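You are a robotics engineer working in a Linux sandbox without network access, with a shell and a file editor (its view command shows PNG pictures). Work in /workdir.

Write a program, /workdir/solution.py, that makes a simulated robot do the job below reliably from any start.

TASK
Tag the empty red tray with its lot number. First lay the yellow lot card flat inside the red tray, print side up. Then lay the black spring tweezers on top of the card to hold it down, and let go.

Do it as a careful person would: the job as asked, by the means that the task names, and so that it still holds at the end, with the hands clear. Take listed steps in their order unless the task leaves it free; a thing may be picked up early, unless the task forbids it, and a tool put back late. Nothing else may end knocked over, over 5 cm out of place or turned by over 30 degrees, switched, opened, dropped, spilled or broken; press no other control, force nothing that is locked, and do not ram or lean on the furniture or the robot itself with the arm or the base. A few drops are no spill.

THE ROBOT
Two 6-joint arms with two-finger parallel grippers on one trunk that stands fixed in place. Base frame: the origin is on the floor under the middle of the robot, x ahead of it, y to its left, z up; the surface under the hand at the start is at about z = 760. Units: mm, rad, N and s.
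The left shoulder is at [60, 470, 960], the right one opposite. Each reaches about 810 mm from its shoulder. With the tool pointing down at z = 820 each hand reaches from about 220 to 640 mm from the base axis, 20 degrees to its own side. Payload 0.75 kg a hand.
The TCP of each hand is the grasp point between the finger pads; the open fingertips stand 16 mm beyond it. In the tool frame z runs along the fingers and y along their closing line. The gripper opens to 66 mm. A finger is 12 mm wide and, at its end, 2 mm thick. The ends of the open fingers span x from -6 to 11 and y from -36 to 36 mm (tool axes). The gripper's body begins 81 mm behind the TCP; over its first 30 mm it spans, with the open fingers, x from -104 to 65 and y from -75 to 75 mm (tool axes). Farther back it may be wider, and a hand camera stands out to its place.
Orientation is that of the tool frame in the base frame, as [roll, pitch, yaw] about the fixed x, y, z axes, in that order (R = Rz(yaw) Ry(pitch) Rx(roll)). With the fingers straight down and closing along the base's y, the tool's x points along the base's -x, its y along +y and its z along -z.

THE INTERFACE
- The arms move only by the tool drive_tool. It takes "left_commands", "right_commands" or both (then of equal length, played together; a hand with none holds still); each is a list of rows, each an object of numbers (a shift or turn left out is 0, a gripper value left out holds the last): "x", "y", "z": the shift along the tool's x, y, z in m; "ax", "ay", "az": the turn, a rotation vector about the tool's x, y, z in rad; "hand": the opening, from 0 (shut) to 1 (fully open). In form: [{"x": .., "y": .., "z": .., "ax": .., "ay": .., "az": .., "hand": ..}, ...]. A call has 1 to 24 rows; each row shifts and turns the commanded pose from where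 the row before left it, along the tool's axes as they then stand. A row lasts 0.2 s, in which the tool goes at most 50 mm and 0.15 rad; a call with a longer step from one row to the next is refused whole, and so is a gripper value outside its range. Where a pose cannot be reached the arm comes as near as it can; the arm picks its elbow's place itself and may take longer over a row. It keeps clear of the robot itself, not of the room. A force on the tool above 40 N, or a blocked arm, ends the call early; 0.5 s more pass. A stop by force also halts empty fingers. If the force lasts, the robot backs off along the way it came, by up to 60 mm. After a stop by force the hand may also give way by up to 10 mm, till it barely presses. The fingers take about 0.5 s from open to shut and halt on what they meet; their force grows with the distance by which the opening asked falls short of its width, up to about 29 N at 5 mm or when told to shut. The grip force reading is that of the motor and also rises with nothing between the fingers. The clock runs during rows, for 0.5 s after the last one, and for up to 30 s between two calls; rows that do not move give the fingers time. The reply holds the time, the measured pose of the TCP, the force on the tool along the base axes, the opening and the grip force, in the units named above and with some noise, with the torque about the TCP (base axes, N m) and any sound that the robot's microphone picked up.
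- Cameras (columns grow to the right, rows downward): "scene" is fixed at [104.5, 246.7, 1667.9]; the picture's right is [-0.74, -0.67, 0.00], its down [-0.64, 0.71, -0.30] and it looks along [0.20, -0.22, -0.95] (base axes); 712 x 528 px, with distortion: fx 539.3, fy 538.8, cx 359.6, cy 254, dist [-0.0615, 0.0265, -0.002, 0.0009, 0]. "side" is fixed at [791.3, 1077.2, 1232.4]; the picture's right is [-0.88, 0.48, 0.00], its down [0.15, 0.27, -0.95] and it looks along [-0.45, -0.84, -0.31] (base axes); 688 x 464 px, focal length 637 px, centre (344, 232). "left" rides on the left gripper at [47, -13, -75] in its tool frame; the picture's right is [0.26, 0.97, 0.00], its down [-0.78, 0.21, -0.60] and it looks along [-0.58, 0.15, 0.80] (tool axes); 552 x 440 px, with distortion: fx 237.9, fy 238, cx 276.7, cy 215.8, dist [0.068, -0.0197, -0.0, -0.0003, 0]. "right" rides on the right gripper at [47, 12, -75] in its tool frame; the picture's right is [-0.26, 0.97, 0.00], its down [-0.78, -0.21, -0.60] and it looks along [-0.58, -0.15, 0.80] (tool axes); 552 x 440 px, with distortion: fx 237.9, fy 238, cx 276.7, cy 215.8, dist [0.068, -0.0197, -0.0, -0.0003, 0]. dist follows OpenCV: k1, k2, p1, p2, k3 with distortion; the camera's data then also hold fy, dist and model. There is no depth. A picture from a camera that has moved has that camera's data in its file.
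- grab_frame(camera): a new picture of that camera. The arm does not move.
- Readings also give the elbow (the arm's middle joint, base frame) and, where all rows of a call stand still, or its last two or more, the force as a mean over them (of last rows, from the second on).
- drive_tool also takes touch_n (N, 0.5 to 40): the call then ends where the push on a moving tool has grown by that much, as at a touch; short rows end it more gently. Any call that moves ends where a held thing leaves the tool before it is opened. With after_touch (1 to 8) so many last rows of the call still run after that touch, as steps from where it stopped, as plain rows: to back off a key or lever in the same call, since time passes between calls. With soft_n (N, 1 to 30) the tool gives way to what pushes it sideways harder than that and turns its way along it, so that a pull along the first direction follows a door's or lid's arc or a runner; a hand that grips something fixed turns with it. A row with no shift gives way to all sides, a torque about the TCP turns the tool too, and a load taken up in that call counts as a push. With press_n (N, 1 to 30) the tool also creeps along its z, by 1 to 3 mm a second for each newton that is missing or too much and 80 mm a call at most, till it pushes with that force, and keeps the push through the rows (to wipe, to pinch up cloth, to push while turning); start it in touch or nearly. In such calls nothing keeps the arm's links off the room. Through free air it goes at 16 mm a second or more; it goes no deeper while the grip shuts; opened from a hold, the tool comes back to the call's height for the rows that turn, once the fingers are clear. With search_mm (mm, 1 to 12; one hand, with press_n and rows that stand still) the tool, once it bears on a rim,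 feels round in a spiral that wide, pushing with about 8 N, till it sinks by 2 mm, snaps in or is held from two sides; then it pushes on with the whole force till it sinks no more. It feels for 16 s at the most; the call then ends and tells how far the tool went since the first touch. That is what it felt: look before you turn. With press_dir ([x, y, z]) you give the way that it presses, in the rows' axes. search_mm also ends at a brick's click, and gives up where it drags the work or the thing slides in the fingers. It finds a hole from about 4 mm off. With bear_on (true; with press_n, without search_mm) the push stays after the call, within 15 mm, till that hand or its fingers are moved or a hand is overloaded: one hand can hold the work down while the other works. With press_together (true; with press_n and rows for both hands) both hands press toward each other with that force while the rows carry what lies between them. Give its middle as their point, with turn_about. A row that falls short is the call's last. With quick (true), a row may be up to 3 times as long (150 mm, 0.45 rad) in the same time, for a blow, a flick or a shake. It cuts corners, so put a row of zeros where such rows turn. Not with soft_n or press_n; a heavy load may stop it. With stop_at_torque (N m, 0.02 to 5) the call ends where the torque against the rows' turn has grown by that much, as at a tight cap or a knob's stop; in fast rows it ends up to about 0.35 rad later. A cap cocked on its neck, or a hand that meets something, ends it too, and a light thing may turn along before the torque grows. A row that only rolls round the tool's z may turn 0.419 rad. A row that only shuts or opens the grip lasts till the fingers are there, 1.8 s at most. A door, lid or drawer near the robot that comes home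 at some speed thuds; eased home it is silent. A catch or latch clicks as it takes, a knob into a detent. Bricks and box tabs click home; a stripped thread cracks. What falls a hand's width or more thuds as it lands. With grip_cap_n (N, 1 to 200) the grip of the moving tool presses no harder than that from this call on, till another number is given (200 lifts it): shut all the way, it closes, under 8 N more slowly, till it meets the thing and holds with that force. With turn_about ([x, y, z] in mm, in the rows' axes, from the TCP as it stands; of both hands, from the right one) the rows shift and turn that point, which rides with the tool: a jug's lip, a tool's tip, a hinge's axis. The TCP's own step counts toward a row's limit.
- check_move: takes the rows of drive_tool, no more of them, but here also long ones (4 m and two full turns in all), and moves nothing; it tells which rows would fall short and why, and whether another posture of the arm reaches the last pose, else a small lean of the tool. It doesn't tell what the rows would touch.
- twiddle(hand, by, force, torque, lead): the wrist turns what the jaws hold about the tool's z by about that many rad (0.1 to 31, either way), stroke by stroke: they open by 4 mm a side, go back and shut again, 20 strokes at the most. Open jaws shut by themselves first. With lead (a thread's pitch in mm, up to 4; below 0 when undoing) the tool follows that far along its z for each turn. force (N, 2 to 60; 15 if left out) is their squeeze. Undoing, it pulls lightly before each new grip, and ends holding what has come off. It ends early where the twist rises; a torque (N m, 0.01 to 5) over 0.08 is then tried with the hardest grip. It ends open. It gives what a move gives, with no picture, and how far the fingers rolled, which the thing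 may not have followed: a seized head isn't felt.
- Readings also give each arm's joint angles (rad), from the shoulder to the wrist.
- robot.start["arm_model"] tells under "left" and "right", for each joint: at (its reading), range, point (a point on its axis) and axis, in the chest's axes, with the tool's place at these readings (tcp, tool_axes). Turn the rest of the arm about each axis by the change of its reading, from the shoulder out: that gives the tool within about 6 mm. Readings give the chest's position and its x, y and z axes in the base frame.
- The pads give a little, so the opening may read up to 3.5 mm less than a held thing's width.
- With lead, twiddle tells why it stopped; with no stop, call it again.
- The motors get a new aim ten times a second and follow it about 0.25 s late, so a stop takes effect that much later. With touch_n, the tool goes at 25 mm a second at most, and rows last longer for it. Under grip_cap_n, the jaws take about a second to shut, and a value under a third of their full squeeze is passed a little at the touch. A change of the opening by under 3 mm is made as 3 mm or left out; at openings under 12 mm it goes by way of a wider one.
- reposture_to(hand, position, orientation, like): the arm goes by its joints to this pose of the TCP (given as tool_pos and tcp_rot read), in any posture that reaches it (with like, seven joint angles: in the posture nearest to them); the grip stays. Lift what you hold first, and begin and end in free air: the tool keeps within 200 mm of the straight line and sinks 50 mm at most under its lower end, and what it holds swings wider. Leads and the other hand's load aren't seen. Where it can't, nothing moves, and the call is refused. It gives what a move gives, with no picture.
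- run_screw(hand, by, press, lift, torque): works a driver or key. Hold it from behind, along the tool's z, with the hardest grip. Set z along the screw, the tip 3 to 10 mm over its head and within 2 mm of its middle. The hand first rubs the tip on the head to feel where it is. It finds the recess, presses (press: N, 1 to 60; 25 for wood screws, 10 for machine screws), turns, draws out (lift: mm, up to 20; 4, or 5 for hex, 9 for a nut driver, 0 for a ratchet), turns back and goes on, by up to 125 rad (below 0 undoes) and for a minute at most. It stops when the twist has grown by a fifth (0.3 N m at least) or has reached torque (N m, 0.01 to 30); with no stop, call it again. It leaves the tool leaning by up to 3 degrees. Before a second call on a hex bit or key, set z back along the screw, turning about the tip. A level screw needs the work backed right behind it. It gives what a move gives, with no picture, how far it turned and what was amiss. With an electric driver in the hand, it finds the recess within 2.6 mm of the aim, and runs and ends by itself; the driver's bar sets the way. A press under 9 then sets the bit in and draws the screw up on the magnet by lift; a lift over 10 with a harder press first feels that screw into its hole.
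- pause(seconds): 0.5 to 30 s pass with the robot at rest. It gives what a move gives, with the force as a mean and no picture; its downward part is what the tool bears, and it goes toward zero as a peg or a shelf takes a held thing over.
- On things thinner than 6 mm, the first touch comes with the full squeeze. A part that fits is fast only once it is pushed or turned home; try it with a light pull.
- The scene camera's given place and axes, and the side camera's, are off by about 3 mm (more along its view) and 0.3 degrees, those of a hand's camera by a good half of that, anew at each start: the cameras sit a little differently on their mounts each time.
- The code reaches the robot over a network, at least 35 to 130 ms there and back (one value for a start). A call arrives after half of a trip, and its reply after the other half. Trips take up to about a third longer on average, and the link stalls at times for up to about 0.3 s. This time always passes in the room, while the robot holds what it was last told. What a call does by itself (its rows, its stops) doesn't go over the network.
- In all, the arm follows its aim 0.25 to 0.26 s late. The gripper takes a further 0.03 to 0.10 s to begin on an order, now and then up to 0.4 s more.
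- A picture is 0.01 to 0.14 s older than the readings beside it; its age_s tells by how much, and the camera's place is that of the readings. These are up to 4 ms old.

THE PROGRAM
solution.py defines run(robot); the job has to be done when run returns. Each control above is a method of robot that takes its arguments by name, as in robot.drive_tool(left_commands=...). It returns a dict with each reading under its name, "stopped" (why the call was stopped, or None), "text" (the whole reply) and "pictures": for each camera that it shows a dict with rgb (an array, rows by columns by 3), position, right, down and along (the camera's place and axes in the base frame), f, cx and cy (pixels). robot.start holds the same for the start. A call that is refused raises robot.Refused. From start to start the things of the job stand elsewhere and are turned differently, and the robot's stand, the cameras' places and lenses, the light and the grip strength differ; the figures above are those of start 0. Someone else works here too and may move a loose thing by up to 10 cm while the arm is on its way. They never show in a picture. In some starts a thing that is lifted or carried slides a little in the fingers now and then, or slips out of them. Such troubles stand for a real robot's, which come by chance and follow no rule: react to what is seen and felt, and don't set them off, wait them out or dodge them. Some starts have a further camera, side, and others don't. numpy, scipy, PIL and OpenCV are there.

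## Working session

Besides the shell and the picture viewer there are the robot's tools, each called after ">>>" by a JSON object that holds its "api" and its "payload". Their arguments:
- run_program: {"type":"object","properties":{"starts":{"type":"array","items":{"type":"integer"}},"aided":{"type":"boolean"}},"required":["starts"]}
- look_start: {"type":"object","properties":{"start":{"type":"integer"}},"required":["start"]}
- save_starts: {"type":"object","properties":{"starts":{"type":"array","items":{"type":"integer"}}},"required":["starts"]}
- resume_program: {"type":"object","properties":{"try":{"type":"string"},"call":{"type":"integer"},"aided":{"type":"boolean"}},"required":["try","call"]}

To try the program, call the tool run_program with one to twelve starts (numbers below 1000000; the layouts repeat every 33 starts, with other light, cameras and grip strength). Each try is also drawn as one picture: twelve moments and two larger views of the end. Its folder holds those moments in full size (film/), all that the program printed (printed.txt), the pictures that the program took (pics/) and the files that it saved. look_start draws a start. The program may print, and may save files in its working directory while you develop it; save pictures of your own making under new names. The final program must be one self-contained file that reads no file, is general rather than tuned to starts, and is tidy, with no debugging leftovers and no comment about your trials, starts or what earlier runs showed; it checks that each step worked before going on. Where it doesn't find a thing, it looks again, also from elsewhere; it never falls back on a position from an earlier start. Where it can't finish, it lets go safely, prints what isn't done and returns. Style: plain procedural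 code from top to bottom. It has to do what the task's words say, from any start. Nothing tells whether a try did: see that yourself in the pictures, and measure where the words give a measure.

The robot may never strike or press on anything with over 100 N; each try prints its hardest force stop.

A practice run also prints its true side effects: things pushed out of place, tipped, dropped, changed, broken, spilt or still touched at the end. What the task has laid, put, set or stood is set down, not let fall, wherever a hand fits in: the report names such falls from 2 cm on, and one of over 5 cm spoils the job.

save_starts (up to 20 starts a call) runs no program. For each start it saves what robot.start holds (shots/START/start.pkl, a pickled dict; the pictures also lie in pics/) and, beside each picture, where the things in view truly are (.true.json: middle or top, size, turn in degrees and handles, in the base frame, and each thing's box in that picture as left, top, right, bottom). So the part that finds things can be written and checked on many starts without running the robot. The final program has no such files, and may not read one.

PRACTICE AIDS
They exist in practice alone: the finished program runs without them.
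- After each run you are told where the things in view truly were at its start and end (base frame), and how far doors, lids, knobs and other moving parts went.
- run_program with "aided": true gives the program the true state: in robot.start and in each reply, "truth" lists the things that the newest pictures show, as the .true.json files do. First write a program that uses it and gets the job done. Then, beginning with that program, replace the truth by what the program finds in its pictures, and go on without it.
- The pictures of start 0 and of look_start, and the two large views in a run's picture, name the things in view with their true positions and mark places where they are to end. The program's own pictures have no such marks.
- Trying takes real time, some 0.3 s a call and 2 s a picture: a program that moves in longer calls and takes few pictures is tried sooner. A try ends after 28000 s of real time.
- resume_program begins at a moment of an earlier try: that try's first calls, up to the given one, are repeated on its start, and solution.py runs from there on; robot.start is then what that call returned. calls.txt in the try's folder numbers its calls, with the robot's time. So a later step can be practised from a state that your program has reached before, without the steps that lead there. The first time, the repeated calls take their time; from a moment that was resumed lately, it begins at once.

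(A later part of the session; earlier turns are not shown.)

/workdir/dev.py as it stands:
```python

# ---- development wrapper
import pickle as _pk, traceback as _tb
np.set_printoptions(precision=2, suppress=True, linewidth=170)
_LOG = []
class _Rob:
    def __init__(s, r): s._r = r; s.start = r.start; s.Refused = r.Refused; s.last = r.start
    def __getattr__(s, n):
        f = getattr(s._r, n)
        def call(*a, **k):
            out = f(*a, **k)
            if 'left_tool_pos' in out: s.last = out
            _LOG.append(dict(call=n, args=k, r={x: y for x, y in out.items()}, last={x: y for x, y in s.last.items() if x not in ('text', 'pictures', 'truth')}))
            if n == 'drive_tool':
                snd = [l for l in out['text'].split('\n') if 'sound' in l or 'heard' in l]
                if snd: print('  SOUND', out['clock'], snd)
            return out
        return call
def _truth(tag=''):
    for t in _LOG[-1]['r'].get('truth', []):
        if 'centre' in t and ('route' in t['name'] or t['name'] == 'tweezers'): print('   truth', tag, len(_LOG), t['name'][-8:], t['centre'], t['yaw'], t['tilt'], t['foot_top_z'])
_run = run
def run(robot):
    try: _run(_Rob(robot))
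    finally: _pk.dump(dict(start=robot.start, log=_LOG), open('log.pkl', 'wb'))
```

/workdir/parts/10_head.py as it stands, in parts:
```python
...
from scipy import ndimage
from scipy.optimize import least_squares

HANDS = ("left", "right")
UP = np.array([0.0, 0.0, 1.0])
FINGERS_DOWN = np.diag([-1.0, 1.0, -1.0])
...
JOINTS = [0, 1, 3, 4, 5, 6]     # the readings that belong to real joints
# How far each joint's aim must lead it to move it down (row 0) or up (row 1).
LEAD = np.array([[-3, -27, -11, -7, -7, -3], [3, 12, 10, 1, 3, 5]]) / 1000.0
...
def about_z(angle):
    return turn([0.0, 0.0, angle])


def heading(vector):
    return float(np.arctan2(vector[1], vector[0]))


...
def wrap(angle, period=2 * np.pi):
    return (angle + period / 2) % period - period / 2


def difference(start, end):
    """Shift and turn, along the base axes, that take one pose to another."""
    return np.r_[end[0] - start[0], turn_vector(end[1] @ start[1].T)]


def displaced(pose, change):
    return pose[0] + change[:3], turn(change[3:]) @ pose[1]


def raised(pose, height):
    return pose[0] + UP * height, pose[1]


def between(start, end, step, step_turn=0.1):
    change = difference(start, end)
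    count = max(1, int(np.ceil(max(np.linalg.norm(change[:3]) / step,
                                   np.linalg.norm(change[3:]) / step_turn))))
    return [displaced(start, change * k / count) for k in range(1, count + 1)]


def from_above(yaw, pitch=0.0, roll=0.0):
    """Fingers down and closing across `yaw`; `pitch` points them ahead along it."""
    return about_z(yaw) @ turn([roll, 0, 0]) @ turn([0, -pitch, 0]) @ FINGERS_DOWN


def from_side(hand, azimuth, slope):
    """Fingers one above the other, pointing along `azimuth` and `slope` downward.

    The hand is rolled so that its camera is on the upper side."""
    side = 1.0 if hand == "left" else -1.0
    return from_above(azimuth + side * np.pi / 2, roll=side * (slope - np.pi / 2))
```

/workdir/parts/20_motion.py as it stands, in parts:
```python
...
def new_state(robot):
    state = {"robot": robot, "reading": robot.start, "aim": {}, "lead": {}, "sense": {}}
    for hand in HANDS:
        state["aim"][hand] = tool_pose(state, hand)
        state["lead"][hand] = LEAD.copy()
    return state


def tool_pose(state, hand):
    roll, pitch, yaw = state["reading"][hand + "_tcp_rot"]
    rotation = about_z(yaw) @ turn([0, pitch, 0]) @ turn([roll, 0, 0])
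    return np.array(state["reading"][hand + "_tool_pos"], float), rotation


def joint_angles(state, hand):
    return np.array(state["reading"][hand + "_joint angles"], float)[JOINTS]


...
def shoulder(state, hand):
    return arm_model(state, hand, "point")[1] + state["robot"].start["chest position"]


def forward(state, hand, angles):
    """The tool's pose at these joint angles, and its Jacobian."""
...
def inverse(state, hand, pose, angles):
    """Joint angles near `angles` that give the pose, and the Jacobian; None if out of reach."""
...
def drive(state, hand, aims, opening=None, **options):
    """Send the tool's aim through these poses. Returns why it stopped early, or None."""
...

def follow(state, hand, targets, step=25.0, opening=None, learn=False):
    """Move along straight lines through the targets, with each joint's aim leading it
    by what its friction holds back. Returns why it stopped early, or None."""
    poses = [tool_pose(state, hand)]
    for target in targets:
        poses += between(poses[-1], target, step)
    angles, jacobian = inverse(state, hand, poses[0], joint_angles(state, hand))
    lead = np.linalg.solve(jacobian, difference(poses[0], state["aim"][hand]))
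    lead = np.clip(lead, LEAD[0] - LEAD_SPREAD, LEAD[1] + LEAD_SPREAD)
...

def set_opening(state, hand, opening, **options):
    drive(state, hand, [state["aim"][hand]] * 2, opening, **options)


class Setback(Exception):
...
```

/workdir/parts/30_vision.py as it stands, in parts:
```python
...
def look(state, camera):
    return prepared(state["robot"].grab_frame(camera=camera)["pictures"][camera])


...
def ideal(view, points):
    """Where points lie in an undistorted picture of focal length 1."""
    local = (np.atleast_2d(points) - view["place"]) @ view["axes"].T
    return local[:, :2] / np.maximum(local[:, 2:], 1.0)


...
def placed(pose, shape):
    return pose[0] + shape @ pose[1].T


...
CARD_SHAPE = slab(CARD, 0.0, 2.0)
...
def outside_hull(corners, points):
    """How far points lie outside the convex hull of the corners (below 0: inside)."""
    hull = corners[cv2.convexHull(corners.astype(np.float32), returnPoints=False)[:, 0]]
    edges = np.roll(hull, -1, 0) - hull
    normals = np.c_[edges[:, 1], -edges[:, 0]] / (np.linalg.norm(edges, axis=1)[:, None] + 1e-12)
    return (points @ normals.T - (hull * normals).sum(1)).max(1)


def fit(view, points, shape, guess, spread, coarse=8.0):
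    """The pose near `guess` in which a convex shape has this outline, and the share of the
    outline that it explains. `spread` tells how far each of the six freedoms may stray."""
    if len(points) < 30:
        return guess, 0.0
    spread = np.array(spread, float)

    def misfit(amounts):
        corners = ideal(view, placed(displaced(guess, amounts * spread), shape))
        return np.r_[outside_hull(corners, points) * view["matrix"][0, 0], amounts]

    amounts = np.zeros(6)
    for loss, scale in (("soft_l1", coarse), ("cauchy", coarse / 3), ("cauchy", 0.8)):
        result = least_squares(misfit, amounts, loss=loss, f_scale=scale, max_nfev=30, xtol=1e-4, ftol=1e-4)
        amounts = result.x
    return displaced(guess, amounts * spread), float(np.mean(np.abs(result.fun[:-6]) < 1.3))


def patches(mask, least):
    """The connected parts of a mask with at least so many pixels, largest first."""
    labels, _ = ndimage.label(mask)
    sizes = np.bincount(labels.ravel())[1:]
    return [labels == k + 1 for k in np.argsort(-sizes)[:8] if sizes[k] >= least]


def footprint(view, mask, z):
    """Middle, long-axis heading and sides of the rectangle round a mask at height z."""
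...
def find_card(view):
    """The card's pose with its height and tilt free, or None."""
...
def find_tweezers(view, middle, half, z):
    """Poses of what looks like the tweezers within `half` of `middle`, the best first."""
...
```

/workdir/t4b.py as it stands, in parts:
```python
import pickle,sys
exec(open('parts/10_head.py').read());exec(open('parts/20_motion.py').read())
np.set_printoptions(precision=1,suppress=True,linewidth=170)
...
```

```bash
cd /workdir; python3 - <<'E'
s=open('parts/30_vision.py').read()
a=s.index("def fit(view"); b=s.index("def patches(")
s=s[:a]+'''def fit(view, points, shape, guess, spread, coarse=8.0):
    """The pose near `guess` in which a convex shape has this outline, and the share of the
    outline that it explains. `spread` tells how far each of the six freedoms may stray.
    The outline may lie a little inside or outside the true edge, as blur and glare make it."""
    if len(points) < 30:
        return guess, 0.0
    spread = np.r_[spread, 0.15]
    free = np.flatnonzero(spread)

    def misfit(amounts):
        change = amounts * spread
        corners = ideal(view, placed(displaced(guess, change[:6]), shape))
        return outside_hull(corners, points) * view["matrix"][0, 0] - change[6]

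    amounts = np.zeros(7)
    for scale in np.r_[np.geomspace(coarse, 0.8, 10), [0.8] * 6]:
        errors = misfit(amounts)
        slopes = np.array([misfit(amounts + 1e-3 * np.eye(7)[k]) - errors for k in free]).T / 1e-3
        weights = 200.0 / len(points) / (1 + (errors / scale) ** 2)
        step = np.linalg.solve(slopes.T @ (slopes * weights[:, None]) + np.eye(len(free)),
                               slopes.T @ (errors * weights) + amounts[free])
        amounts[free] -= step / max(1.0, np.abs(step).max())
    return displaced(guess, (amounts * spread)[:6]), float(np.mean(np.abs(misfit(amounts)) < 1.3))


'''+s[b:]
open('parts/30_vision.py','w').write(s)
s=open('parts/10_head.py').read()
s=s.replace("from scipy.optimize import least_squares\n","")
a=s.index("# How far each joint"); b=s.index("\n\n# ----")
s=s[:a]+'''# How far each joint's aim must lead it to move it down (row 0) or up (row 1):
# over a long way, and at the least to start a small correction.
LEAD = np.array([[-3, -27, -11, -5, -5, -4], [3, 13, 8, 5, 3, 4]]) / 1000.0
LEAST_LEAD = np.array([[-1, -24, -6], [1, 10, 2]]) / 1000.0
'''+s[b:]
open('parts/10_head.py','w').write(s)
s=open('parts/20_motion.py').read()
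a=s.index("def follow("); b=s.index("def set_opening")
s=s[:a]+'''def follow(state, hand, targets, step=25.0, opening=None, **options):
    """Move along straight lines through the targets, with each joint's aim leading it
    by what its friction holds back. Returns why it stopped early, or None."""
    poses = [tool_pose(state, hand)]
    for target in targets:
        poses += between(poses[-1], target, step)
    angles = joint_angles(state, hand)
    angles, jacobian = inverse(state, hand, poses[0], angles) or (angles, forward(state, hand, angles)[1])
    lead = np.linalg.lstsq(jacobian, difference(poses[0], state["aim"][hand]), rcond=None)[0]
    lead = np.clip(lead, *LEAD)
    aims = []
    for pose in poses[1:]:
        solution = inverse(state, hand, pose, angles)
        if solution is None:
            raise Setback("a pose is out of reach")
        change = solution[0] - angles
        lead = np.clip(lead + 12 * change, *LEAD)
        if not aims:
            aims.append(displaced(poses[0], jacobian @ lead))
        angles, jacobian = solution
        aims.append(displaced(pose, jacobian @ lead))
    return drive(state, hand, aims + aims[-1:], opening, **options)


def correct(state, hand, position, tolerance):
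    """Nudge the three big joints until the TCP reads `position`. Returns what is missing."""
    for count in range(7):
        pose = tool_pose(state, hand)
        missing = position - pose[0]
        print("   correct", count, position, -missing, state["reading"][hand + "_wrist_force"])  #DEV
        if np.linalg.norm(missing) < tolerance or count == 6 or np.linalg.norm(missing) > 20:
            break
        jacobian = forward(state, hand, joint_angles(state, hand))[1]
        change = np.linalg.solve(jacobian[:3, :3], missing)
        lag = np.linalg.lstsq(jacobian, difference(pose, state["aim"][hand]), rcond=None)[0][:3]
        lead = np.where(change > 0, np.maximum(lag, LEAST_LEAD[1]), np.minimum(lag, LEAST_LEAD[0]))
        wanted = np.abs(change) * np.linalg.norm(jacobian[:3, :3], axis=0) > tolerance / 2
        push = np.where(wanted, lead - lag + 0.85 * change, 0.0)
        drive(state, hand, [displaced(state["aim"][hand], jacobian[:, :3] @ push)] * 2)
    return float(np.linalg.norm(missing))


def settle(state, hand, target, tolerance=2.0, step=20.0, opening=None):
    follow(state, hand, [target], step, opening)
    return correct(state, hand, target[0], tolerance)


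'''+s[b:]
s=s.replace('''    state = {"robot": robot, "reading": robot.start, "aim": {}, "lead": {}, "sense": {}}
    for hand in HANDS:
        state["aim"][hand] = tool_pose(state, hand)
        state["lead"][hand] = LEAD.copy()
''','''    state = {"robot": robot, "reading": robot.start}
    state["aim"] = {hand: tool_pose(state, hand) for hand in HANDS}
''')
open('parts/20_motion.py','w').write(s)
s=open('dev.py').read()
s=s.replace("_LOG = []\n","_LOG = []\nimport builtins as _bi\n_OUT = open('trace.txt', 'w')\ndef print(*a, **k):\n    _bi.print('[%d]' % len(_LOG), *a, file=_OUT, flush=True)\n    if not str(a[0]).startswith(' '): _bi.print(*a)\n")
open('dev.py','w').write(s)
E
cat > exp.py <<'E'
def run(robot):
    S=new_state(robot); h='left'
    T={t['name']:t for t in robot.start['truth'] if 'centre' in t}
    follow(S,'right',[(np.array([260,-600,1050.]),FINGERS_DOWN)],40)
    follow(S,'left',[(np.array([260,600,1050.]),FINGERS_DOWN)],40)
    v=look(S,'scene'); c=find_card(v)[0]
    c=fit(v,find_card(v)[1],CARD_SHAPE,(np.r_[c[0][:2],826.],about_z(-np.pi/2)),[20,20,0,0,0,.2])[0]
    cp,cR=c
    R=from_side(h,-np.pi/2+(0.52 if cp[0]>500 else 0),np.radians(33)); W=36
    def target(cp,cR,back): return cp-cR[:,0]*63.5-(cR[:,1]*25 if cp[0]>500 else 0)-R@np.array([2,7,2.+back]),R
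    follow(S,h,[raised(target(cp,cR,80),40)],35,W)
    for back in (40,22):
        settle(S,h,target(cp,cR,back)); look(S,'left')
    look(S,'scene')
    follow(S,h,[raised(target(cp,cR,80),60)],35,W)
    tw=find_tweezers(v,np.array([430,0,0.]),(210,560),760.)
    print('tw',[(t[0],heading(t[1][:,0])) for t in tw])
    p,Rt=tw[0]; a=heading(p-shoulder(S,h)); yaw=a+wrap(heading(Rt[:,0])-a,np.pi)
    g=p-Rt[:,0]*10
    follow(S,h,[(g+UP*170,from_above(yaw))],35,66)
    for dz in (85,45):
        settle(S,h,(g+UP*dz,from_above(yaw))); look(S,'left')
    follow(S,h,[(g+UP*170,from_above(yaw))],35,66)
    look(S,'scene')
E
cat parts/[123]0_*.py exp.py dev.py > solution.py
```

```text
(no output)
```

>>> {"api": "run_program", "payload": {"starts": [2,4,7,8,12,16,21,28], "aided": true}}

```text
start 2: the program ran to its end; ended at 34 s after 22 calls; force stops 0; side effects: none; picture: runs/008_start2/film.png
truly, at the start (base frame, mm): lot 041 route card middle [420.0, -133.0, 827.0], turned -90.0 degrees; red reject tray top [400.0, 60.0, 764.0], turned -90.0 degrees; tweezers middle [351.0, 190.0, 761.0], turned -1.0 degrees; box of nitrile gloves middle [420.0, -193.0, 793.0], turned -90.0 degrees; bench lamp switch middle [542.0, -80.0, 1090.0], turned to 12.0 degrees (shut -12.0, open 12.0); tweezer leg middle [348.0, 190.0, 770.0], turned to 10.6 degrees (shut 11.0, open 0.0); red reject tray middle [400.0, 60.0, 780.0], turned -90.0 degrees; tare key middle [528.0, 110.0, 786.0], slid to -0.0 (shut 0.0, open 2.0); circuit board panel middle [540.0, -435.0, 769.0], turned 180.0 degrees; bench scale middle [650.0, 190.0, 786.0], turned -90.0 degrees; reject stamp middle [720.0, -60.0, 795.0], turned -90.0 degrees; cardboard cover sheet middle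 [466.0, -571.0, 803.0], turned -90.0 degrees
truly, at the end (base frame, mm): lot 041 route card middle [420.0, -133.0, 827.0], turned -90.0 degrees; red reject tray top [400.0, 60.0, 764.0], turned -90.0 degrees; tweezers middle [351.0, 190.0, 761.0], turned -1.0 degrees; bench scale middle [650.0, 190.0, 786.0], turned -90.0 degrees; tare key middle [528.0, 110.0, 786.0], slid to -0.0 (shut 0.0, open 2.0); tweezer leg middle [348.0, 190.0, 770.0], turned to 10.6 degrees (shut 11.0, open 0.0); red reject tray middle [400.0, 60.0, 780.0], turned -90.0 degrees; plastic separator sheet middle [429.0, -601.0, 800.0], turned -90.0 degrees; pass stamp middle [720.0, 20.0, 795.0], turned -90.0 degrees; cardboard cover sheet middle [466.0, -571.0, 803.0], turned -90.0 degrees; bench lamp switch middle [542.0, -80.0, 1090.0], turned to 12.0 degrees (shut -12.0, open 12.0); reject stamp middle [720.0, -60.0, 795.0], turned -90.0 degrees; spare transformer middle [886.0, 222.0, 773.0], turned -97.0 degrees; spare transformer middle [886.0, 297.0, 773.0], turned -62.0 degrees; spare transformer middle [890.0, 260.0, 773.0], turned -110.0 degrees; marker pen middle [800.0, -10.0, 769.0], turned -84.0 degrees
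truly, parts that move: bench lamp switch turns from -12 (shut) to 12 (open) degrees: 12 at the start, 12 to 12 on the way, 12 at the end; tweezer leg turns from 11 (shut) to 0 (open) degrees: 10.6 at the start, 10.6 to 10.6 on the way, 10.6 at the end; tare key slides from 0 (shut) to 2 (open) mm: -0 at the start, -0 to -0 on the way, -0 at the end
tw [(array([538.24, 238.66, 760.06]), -1.6028725980522345), (array([538.62, 140.17, 760.29]), 1.6061166478628952), (array([244.32,  17.87, 760.08]), 1.5810022061521658)]

start 4: the program ran to its end; ended at 32 s after 21 calls; force stops 0; side effects: none; picture: runs/008_start4/film.png
truly, at the start (base frame, mm): lot 041 route card middle [420.0, -33.0, 827.0], turned -90.0 degrees; red reject tray top [358.0, 182.0, 764.0], turned -21.0 degrees; tweezers middle [345.0, 400.0, 761.0], turned 81.0 degrees; box of nitrile gloves middle [420.0, -93.0, 793.0], turned -90.0 degrees; bench lamp switch middle [542.0, 20.0, 1090.0], turned to 12.0 degrees (shut -12.0, open 12.0); tweezer leg middle [345.0, 397.0, 770.0], turned to 10.6 degrees (shut 11.0, open 0.0); red reject tray middle [358.0, 182.0, 780.0], turned -21.0 degrees; tare key middle [528.0, 210.0, 786.0], slid to -0.0 (shut 0.0, open 2.0); bench scale middle [650.0, 290.0, 786.0], turned -90.0 degrees; circuit board panel middle [365.0, -335.0, 769.0], turned 179.0 degrees; reject stamp middle [720.0, 40.0, 795.0], turned -90.0 degrees; circuit board panel middle [540.0, -335.0, 769.0], turned 180.0 degrees; pass stamp middle [720.0, 120.0, 795.0], turned -90.0 degrees
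truly, at the end (base frame, mm): lot 041 route card middle [420.0, -33.0, 827.0], turned -90.0 degrees; red reject tray top [358.0, 182.0, 764.0], turned -21.0 degrees; tweezers middle [345.0, 400.0, 761.0], turned 81.0 degrees; tweezer leg middle [345.0, 397.0, 770.0], turned to 10.6 degrees (shut 11.0, open 0.0); red reject tray middle [358.0, 182.0, 780.0], turned -21.0 degrees; tare key middle [528.0, 210.0, 786.0], slid to -0.0 (shut 0.0, open 2.0); plastic separator sheet middle [430.0, -501.0, 800.0], turned -90.0 degrees; cardboard cover sheet middle [467.0, -471.0, 803.0], turned -90.0 degrees; bench scale middle [650.0, 290.0, 786.0], turned -90.0 degrees; circuit board panel middle [365.0, -335.0, 769.0], turned 179.0 degrees; rear panel of the work mat middle [477.0, -884.0, 773.0], turned 77.0 degrees
truly, parts that move: bench lamp switch turns from -12 (shut) to 12 (open) degrees: 12 at the start, 12 to 12 on the way, 12 at the end; tweezer leg turns from 11 (shut) to 0 (open) degrees: 10.6 at the start, 10.6 to 10.6 on the way, 10.6 at the end; tare key slides from 0 (shut) to 2 (open) mm: -0 at the start, -0 to -0 on the way, -0 at the end; top pedestal drawer slides from 0 (shut) to 455 (open) mm: 0 at the start, 0 to 0 on the way, 0 at the end
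tw [(array([342.89, 394.77, 760.34]), -1.7590246218954564), (array([537.69, 338.76, 760.68]), -1.5749311258336047), (array([538.55, 262.23, 760.9 ]), 1.6349018419961818)]

start 7: the program ran to its end; ended at 30 s after 21 calls; force stops 0; side effects: none; picture: runs/008_start7/film.png
truly, at the start (base frame, mm): lot 041 route card middle [420.0, -33.0, 827.0], turned -90.0 degrees; red reject tray top [396.0, 145.0, 764.0], turned -7.0 degrees; tweezers middle [403.0, 334.0, 761.0], turned -54.0 degrees; bench lamp switch middle [542.0, 20.0, 1090.0], turned to 12.0 degrees (shut -12.0, open 12.0); tweezer leg middle [401.0, 337.0, 770.0], turned to 10.6 degrees (shut 11.0, open 0.0); tare key middle [528.0, 210.0, 786.0], slid to -0.0 (shut 0.0, open 2.0); red reject tray middle [396.0, 145.0, 780.0], turned -7.0 degrees; box of nitrile gloves middle [420.0, -93.0, 793.0], turned -90.0 degrees; bench scale middle [650.0, 290.0, 786.0], turned -90.0 degrees
truly, at the end (base frame, mm): lot 041 route card middle [420.0, -33.0, 827.0], turned -90.0 degrees; red reject tray top [396.0, 145.0, 764.0], turned -7.0 degrees; tweezers middle [403.0, 334.0, 761.0], turned -54.0 degrees; tweezer leg middle [401.0, 337.0, 770.0], turned to 10.6 degrees (shut 11.0, open 0.0); tare key middle [528.0, 210.0, 786.0], slid to -0.0 (shut 0.0, open 2.0); red reject tray middle [396.0, 145.0, 780.0], turned -7.0 degrees; bench scale middle [650.0, 290.0, 786.0], turned -90.0 degrees; plastic separator sheet middle [430.0, -501.0, 800.0], turned -90.0 degrees; plastic separator sheet middle [448.0, -505.0, 779.0], turned -90.0 degrees; cardboard cover sheet middle [467.0, -471.0, 803.0], turned -90.0 degrees; bench lamp switch middle [542.0, 20.0, 1090.0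], turned to 12.0 degrees (shut -12.0, open 12.0); circuit board panel middle [365.0, -335.0, 769.0], turned 179.0 degrees; pass stamp middle [720.0, 120.0, 795.0], turned -90.0 degrees; rear panel of the work mat middle [477.0, -884.0, 773.0], turned 77.0 degrees; box of nitrile gloves middle [420.0, -93.0, 793.0], turned -90.0 degrees
truly, parts that move: bench lamp switch turns from -12 (shut) to 12 (open) degrees: 12 at the start, 12 to 12 on the way, 12 at the end; tweezer leg turns from 11 (shut) to 0 (open) degrees: 10.6 at the start, 10.6 to 10.6 on the way, 10.6 at the end; tare key slides from 0 (shut) to 2 (open) mm: -0 at the start, -0 to -0 on the way, -0 at the end; top pedestal drawer slides from 0 (shut) to 455 (open) mm: 0 at the start, 0 to 0 on the way, 0 at the end
tw [(array([402.59, 327.58, 759.39]), -0.9554814922168953), (array([235.9 , 263.57, 760.73]), -1.581960962085276), (array([535.62, 259.91, 760.62]), -1.6243596140632952)]

start 8: the program ran to its end; ended at 32 s after 22 calls; force stops 0; side effects: none; picture: runs/008_start8/film.png
truly, at the start (base frame, mm): lot 041 route card middle [420.0, -83.0, 827.0], turned -90.0 degrees; red reject tray top [349.0, 102.0, 764.0], turned -5.0 degrees; tweezers middle [393.0, 282.0, 761.0], turned 164.0 degrees; box of nitrile gloves middle [420.0, -143.0, 793.0], turned -90.0 degrees; bench lamp switch middle [542.0, -30.0, 1090.0], turned to 12.0 degrees (shut -12.0, open 12.0); red reject tray middle [349.0, 102.0, 780.0], turned -5.0 degrees; tweezer leg middle [397.0, 281.0, 770.0], turned to 10.6 degrees (shut 11.0, open 0.0); tare key middle [528.0, 160.0, 786.0], slid to -0.0 (shut 0.0, open 2.0); bench scale middle [650.0, 240.0, 786.0], turned -90.0 degrees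; circuit board panel middle [540.0, -385.0, 769.0], turned 180.0 degrees; pass stamp middle [720.0, 70.0, 795.0], turned -90.0 degrees; reject stamp middle [720.0, -10.0, 795.0], turned -90.0 degrees
truly, at the end (base frame, mm): lot 041 route card middle [420.0, -83.0, 827.0], turned -90.0 degrees; red reject tray top [349.0, 102.0, 764.0], turned -5.0 degrees; tweezers middle [393.0, 282.0, 761.0], turned 164.0 degrees; tweezer leg middle [397.0, 281.0, 770.0], turned to 10.6 degrees (shut 11.0, open 0.0); tare key middle [528.0, 160.0, 786.0], slid to -0.0 (shut 0.0, open 2.0); red reject tray middle [349.0, 102.0, 780.0], turned -5.0 degrees; bench scale middle [650.0, 240.0, 786.0], turned -90.0 degrees; plastic separator sheet middle [429.0, -551.0, 800.0], turned -90.0 degrees; cardboard cover sheet middle [466.0, -521.0, 803.0], turned -90.0 degrees; plastic separator sheet middle [448.0, -556.0, 779.0], turned -90.0 degrees; bench lamp switch middle [542.0, -30.0, 1090.0], turned to 12.0 degrees (shut -12.0, open 12.0); pass stamp middle [720.0, 70.0, 795.0], turned -90.0 degrees; box of nitrile gloves middle [420.0, -143.0, 793.0], turned -90.0 degrees; reject stamp middle [720.0, -10.0, 795.0], turned -90.0 degrees
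truly, parts that move: bench lamp switch turns from -12 (shut) to 12 (open) degrees: 12 at the start, 12 to 12 on the way, 12 at the end; tweezer leg turns from 11 (shut) to 0 (open) degrees: 10.6 at the start, 10.6 to 10.6 on the way, 10.6 at the end; tare key slides from 0 (shut) to 2 (open) mm: -0 at the start, -0 to -0 on the way, -0 at the end; top pedestal drawer slides from 0 (shut) to 455 (open) mm: 0 at the start, 0 to 0 on the way, 0 at the end
tw [(array([393.8 , 278.75, 759.62]), 2.86166390211189), (array([389.03, 201.56, 760.08]), 3.0804176328616197), (array([314.56, 207.52, 760.16]), -0.0914645548795567)]

start 12: the program ran to its end; ended at 36 s after 25 calls; force stops 3, the hardest at 46 N; side effects: none; picture: runs/008_start12/film.png
truly, at the start (base frame, mm): lot 041 route card middle [420.0, -83.0, 827.0], turned -90.0 degrees; red reject tray top [386.0, 139.0, 764.0], turned 10.0 degrees; tweezers middle [495.0, 338.0, 761.0], turned 81.0 degrees; box of nitrile gloves middle [420.0, -143.0, 793.0], turned -90.0 degrees; bench lamp switch middle [542.0, -30.0, 1090.0], turned to 12.0 degrees (shut -12.0, open 12.0); red reject tray middle [386.0, 139.0, 780.0], turned 10.0 degrees; tare key middle [528.0, 160.0, 786.0], slid to -0.0 (shut 0.0, open 2.0); tweezer leg middle [495.0, 335.0, 770.0], turned to 10.6 degrees (shut 11.0, open 0.0); bench scale middle [650.0, 240.0, 786.0], turned -90.0 degrees; circuit board panel middle [365.0, -385.0, 769.0], turned 179.0 degrees; reject stamp middle [720.0, -10.0, 795.0], turned -90.0 degrees; pass stamp middle [720.0, 70.0, 795.0], turned -90.0 degrees; circuit board panel middle [540.0, -385.0, 769.0], turned 180.0 degrees
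truly, at the end (base frame, mm): lot 041 route card middle [420.0, -177.0, 827.0], turned -90.0 degrees; red reject tray top [386.0, 139.0, 764.0], turned 10.0 degrees; tweezers middle [495.0, 338.0, 761.0], turned 81.0 degrees; tweezer leg middle [495.0, 335.0, 770.0], turned to 10.6 degrees (shut 11.0, open 0.0); tare key middle [528.0, 160.0, 786.0], slid to -0.0 (shut 0.0, open 2.0); bench scale middle [650.0, 240.0, 786.0], turned -90.0 degrees; red reject tray middle [386.0, 139.0, 780.0], turned 10.0 degrees; plastic separator sheet middle [430.0, -551.0, 800.0], turned -90.0 degrees; cardboard cover sheet middle [467.0, -521.0, 803.0], turned -90.0 degrees; circuit board panel middle [365.0, -385.0, 769.0], turned 179.0 degrees; pass stamp middle [720.0, 70.0, 795.0], turned -90.0 degrees; bench lamp switch middle [542.0, -30.0, 1090.0], turned to 12.0 degrees (shut -12.0, open 12.0); spare transformer middle [886.0, 348.0, 773.0], turned -62.0 degrees; spare transformer middle [886.0, 273.0, 773.0], turned -97.0 degrees; spare transformer middle [890.0, 311.0, 773.0], turned -110.0 degrees; reject stamp middle [720.0, -10.0, 795.0], turned -90.0 degrees
truly, parts that move: bench lamp switch turns from -12 (shut) to 12 (open) degrees: 12 at the start, 12 to 12 on the way, 12 at the end; tare key slides from 0 (shut) to 2 (open) mm: -0 at the start, -0 to -0 on the way, -0 at the end; tweezer leg turns from 11 (shut) to 0 (open) degrees: 10.6 at the start, 10.6 to 10.6 on the way, 10.6 at the end; top pedestal drawer slides from 0 (shut) to 455 (open) mm: 0 at the start, 0 to 0 on the way, 0 at the end
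tw [(array([497.38, 340.75, 759.3 ]), 1.3976664051688263), (array([364.77,  43.18, 760.84]), 0.15442606925784588)]
STOP stopped in row 2 (left hand): the force on the tool passed its limit at 46 N (the readings are from after the stop); the commanded pose is now the measured one []
STOP stopped in row 2 (left hand): the force on the tool passed its limit at 40 N (the readings are from after the stop); the commanded pose is now the measured one []
STOP stopped in row 2 (left hand): the force on the tool passed its limit at 40 N (the readings are from after the stop); the commanded pose is now the measured one []

start 16: the program ran to its end; ended at 33 s after 22 calls; force stops 0; side effects: none; picture: runs/008_start16/film.png
truly, at the start (base frame, mm): lot 041 route card middle [420.0, -133.0, 827.0], turned -90.0 degrees; red reject tray top [365.0, 80.0, 764.0], turned -28.0 degrees; tweezers middle [301.0, 275.0, 761.0], turned -174.0 degrees; bench lamp switch middle [542.0, -80.0, 1090.0], turned to 12.0 degrees (shut -12.0, open 12.0); red reject tray middle [365.0, 80.0, 780.0], turned -28.0 degrees; tweezer leg middle [305.0, 275.0, 770.0], turned to 10.6 degrees (shut 11.0, open 0.0); box of nitrile gloves middle [420.0, -193.0, 793.0], turned -90.0 degrees; tare key middle [528.0, 110.0, 786.0], slid to -0.0 (shut 0.0, open 2.0); bench scale middle [650.0, 190.0, 786.0], turned -90.0 degrees; circuit board panel middle [365.0, -435.0, 769.0], turned 179.0 degrees
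truly, at the end (base frame, mm): lot 041 route card middle [420.0, -133.0, 827.0], turned -90.0 degrees; red reject tray top [365.0, 80.0, 764.0], turned -28.0 degrees; tweezers middle [301.0, 275.0, 761.0], turned -174.0 degrees; tweezer leg middle [305.0, 275.0, 770.0], turned to 10.6 degrees (shut 11.0, open 0.0); red reject tray middle [365.0, 80.0, 780.0], turned -28.0 degrees; plastic separator sheet middle [429.0, -601.0, 800.0], turned -90.0 degrees; tare key middle [528.0, 110.0, 786.0], slid to -0.0 (shut 0.0, open 2.0); cardboard cover sheet middle [466.0, -571.0, 803.0], turned -90.0 degrees; plastic separator sheet middle [448.0, -606.0, 779.0], turned -90.0 degrees; circuit board panel middle [365.0, -435.0, 769.0], turned 179.0 degrees; bench scale middle [650.0, 190.0, 786.0], turned -90.0 degrees; circuit board panel middle [540.0, -435.0, 769.0], turned 180.0 degrees
truly, parts that move: bench lamp switch turns from -12 (shut) to 12 (open) degrees: 12 at the start, 12 to 12 on the way, 12 at the end; tweezer leg turns from 11 (shut) to 0 (open) degrees: 10.6 at the start, 10.6 to 10.6 on the way, 10.6 at the end; tare key slides from 0 (shut) to 2 (open) mm: -0 at the start, -0 to -0 on the way, -0 at the end
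tw [(array([300.86, 274.51, 758.53]), -3.0438794612522226), (array([ 403.65, -338.39,  760.35]), -3.140477615840503)]

start 21: the program ran to its end; ended at 39 s after 26 calls; force stops 3, the hardest at 40 N; side effects: none; picture: runs/008_start21/film.png
truly, at the start (base frame, mm): lot 041 route card middle [420.0, -83.0, 827.0], turned -90.0 degrees; red reject tray top [398.0, 89.0, 764.0], turned -5.0 degrees; tweezers middle [493.0, 324.0, 761.0], turned 84.0 degrees; bench lamp switch middle [542.0, -30.0, 1090.0], turned to 12.0 degrees (shut -12.0, open 12.0); red reject tray middle [398.0, 89.0, 780.0], turned -5.0 degrees; tweezer leg middle [493.0, 320.0, 770.0], turned to 10.6 degrees (shut 11.0, open 0.0); tare key middle [528.0, 160.0, 786.0], slid to -0.0 (shut 0.0, open 2.0); box of nitrile gloves middle [420.0, -143.0, 793.0], turned -90.0 degrees; bench scale middle [650.0, 240.0, 786.0], turned -90.0 degrees; pass stamp middle [720.0, 70.0, 795.0], turned -90.0 degrees
truly, at the end (base frame, mm): lot 041 route card middle [420.0, -83.0, 827.0], turned -90.0 degrees; red reject tray top [398.0, 89.0, 764.0], turned -5.0 degrees; tweezers middle [493.0, 324.0, 761.0], turned 84.0 degrees; tweezer leg middle [493.0, 320.0, 770.0], turned to 10.6 degrees (shut 11.0, open 0.0); tare key middle [528.0, 160.0, 786.0], slid to -0.0 (shut 0.0, open 2.0); bench scale middle [650.0, 240.0, 786.0], turned -90.0 degrees; red reject tray middle [398.0, 89.0, 780.0], turned -5.0 degrees; plastic separator sheet middle [430.0, -551.0, 800.0], turned -90.0 degrees; cardboard cover sheet middle [467.0, -521.0, 803.0], turned -90.0 degrees; pass stamp middle [720.0, 70.0, 795.0], turned -90.0 degrees; bench lamp switch middle [542.0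, -30.0, 1090.0], turned to 12.0 degrees (shut -12.0, open 12.0); reject stamp middle [720.0, -10.0, 795.0], turned -90.0 degrees; spare transformer middle [886.0, 348.0, 773.0], turned -62.0 degrees; spare transformer middle [886.0, 273.0, 773.0], turned -97.0 degrees; spare transformer middle [890.0, 311.0, 773.0], turned -110.0 degrees; spare capacitor middle [892.0, 207.0, 769.0], turned 172.0 degrees
truly, parts that move: bench lamp switch turns from -12 (shut) to 12 (open) degrees: 12 at the start, 12 to 12 on the way, 12 at the end; tweezer leg turns from 11 (shut) to 0 (open) degrees: 10.6 at the start, 10.6 to 10.6 on the way, 10.6 at the end; tare key slides from 0 (shut) to 2 (open) mm: -0 at the start, -0 to -0 on the way, -0 at the end
tw [(array([495.05, 323.85, 759.61]), 1.4707516399719138), (array([ 426.59, -281.12,  760.16]), 0.005872899788802373), (array([ 472.68, -293.36,  760.92]), -0.19489669158209344)]
STOP stopped in row 2 (left hand): the force on the tool passed its limit at 40 N (the readings are from after the stop); the commanded pose is now the measured one []
STOP stopped in row 2 (left hand): the force on the tool passed its limit at 40 N (the readings are from after the stop); the commanded pose is now the measured one []
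STOP stopped in row 2 (left hand): the force on the tool passed its limit at 40 N (the readings are from after the stop); the commanded pose is now the measured one []

start 28: the program ran to its end; ended at 28 s after 20 calls; force stops 0; side effects: none; picture: runs/008_start28/film.png
truly, at the start (base frame, mm): lot 041 route card middle [420.0, 17.0, 827.0], turned -90.0 degrees; red reject tray top [370.0, 241.0, 764.0], turned -107.0 degrees; tweezers middle [415.0, 447.0, 761.0], turned -9.0 degrees; box of nitrile gloves middle [420.0, -43.0, 793.0], turned -90.0 degrees; bench lamp switch middle [543.0, 70.0, 1090.0], turned to 12.0 degrees (shut -12.0, open 12.0); tweezer leg middle [412.0, 448.0, 770.0], turned to 10.6 degrees (shut 11.0, open 0.0); red reject tray middle [370.0, 241.0, 780.0], turned -107.0 degrees; tare key middle [528.0, 260.0, 786.0], slid to -0.0 (shut 0.0, open 2.0); bench scale middle [650.0, 340.0, 786.0], turned -90.0 degrees
truly, at the end (base frame, mm): lot 041 route card middle [420.0, 17.0, 827.0], turned -90.0 degrees; red reject tray top [370.0, 241.0, 764.0], turned -107.0 degrees; tweezers middle [415.0, 447.0, 761.0], turned -9.0 degrees; tweezer leg middle [412.0, 448.0, 770.0], turned to 10.6 degrees (shut 11.0, open 0.0); tare key middle [528.0, 260.0, 786.0], slid to -0.0 (shut 0.0, open 2.0); red reject tray middle [370.0, 241.0, 780.0], turned -107.0 degrees; bench scale middle [650.0, 340.0, 786.0], turned -90.0 degrees; plastic separator sheet middle [429.0, -451.0, 800.0], turned -90.0 degrees; cardboard cover sheet middle [466.0, -421.0, 803.0], turned -90.0 degrees; rear panel of the work mat middle [476.0, -835.0, 773.0], turned 77.0 degrees; bench lamp switch middle [543.0, 70.0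, 1090.0], turned to 12.0 degrees (shut -12.0, open 12.0); pass stamp middle [720.0, 170.0, 795.0], turned -90.0 degrees
truly, parts that move: bench lamp switch turns from -12 (shut) to 12 (open) degrees: 12 at the start, 12 to 12 on the way, 12 at the end; tweezer leg turns from 11 (shut) to 0 (open) degrees: 10.6 at the start, 10.6 to 10.6 on the way, 10.6 at the end; tare key slides from 0 (shut) to 2 (open) mm: -0 at the start, -0 to -0 on the way, -0 at the end
tw [(array([417.35, 449.57, 760.21]), -0.1459198036598649), (array([ 391.68, -185.16,  760.5 ]), 3.13535941574474)]
```

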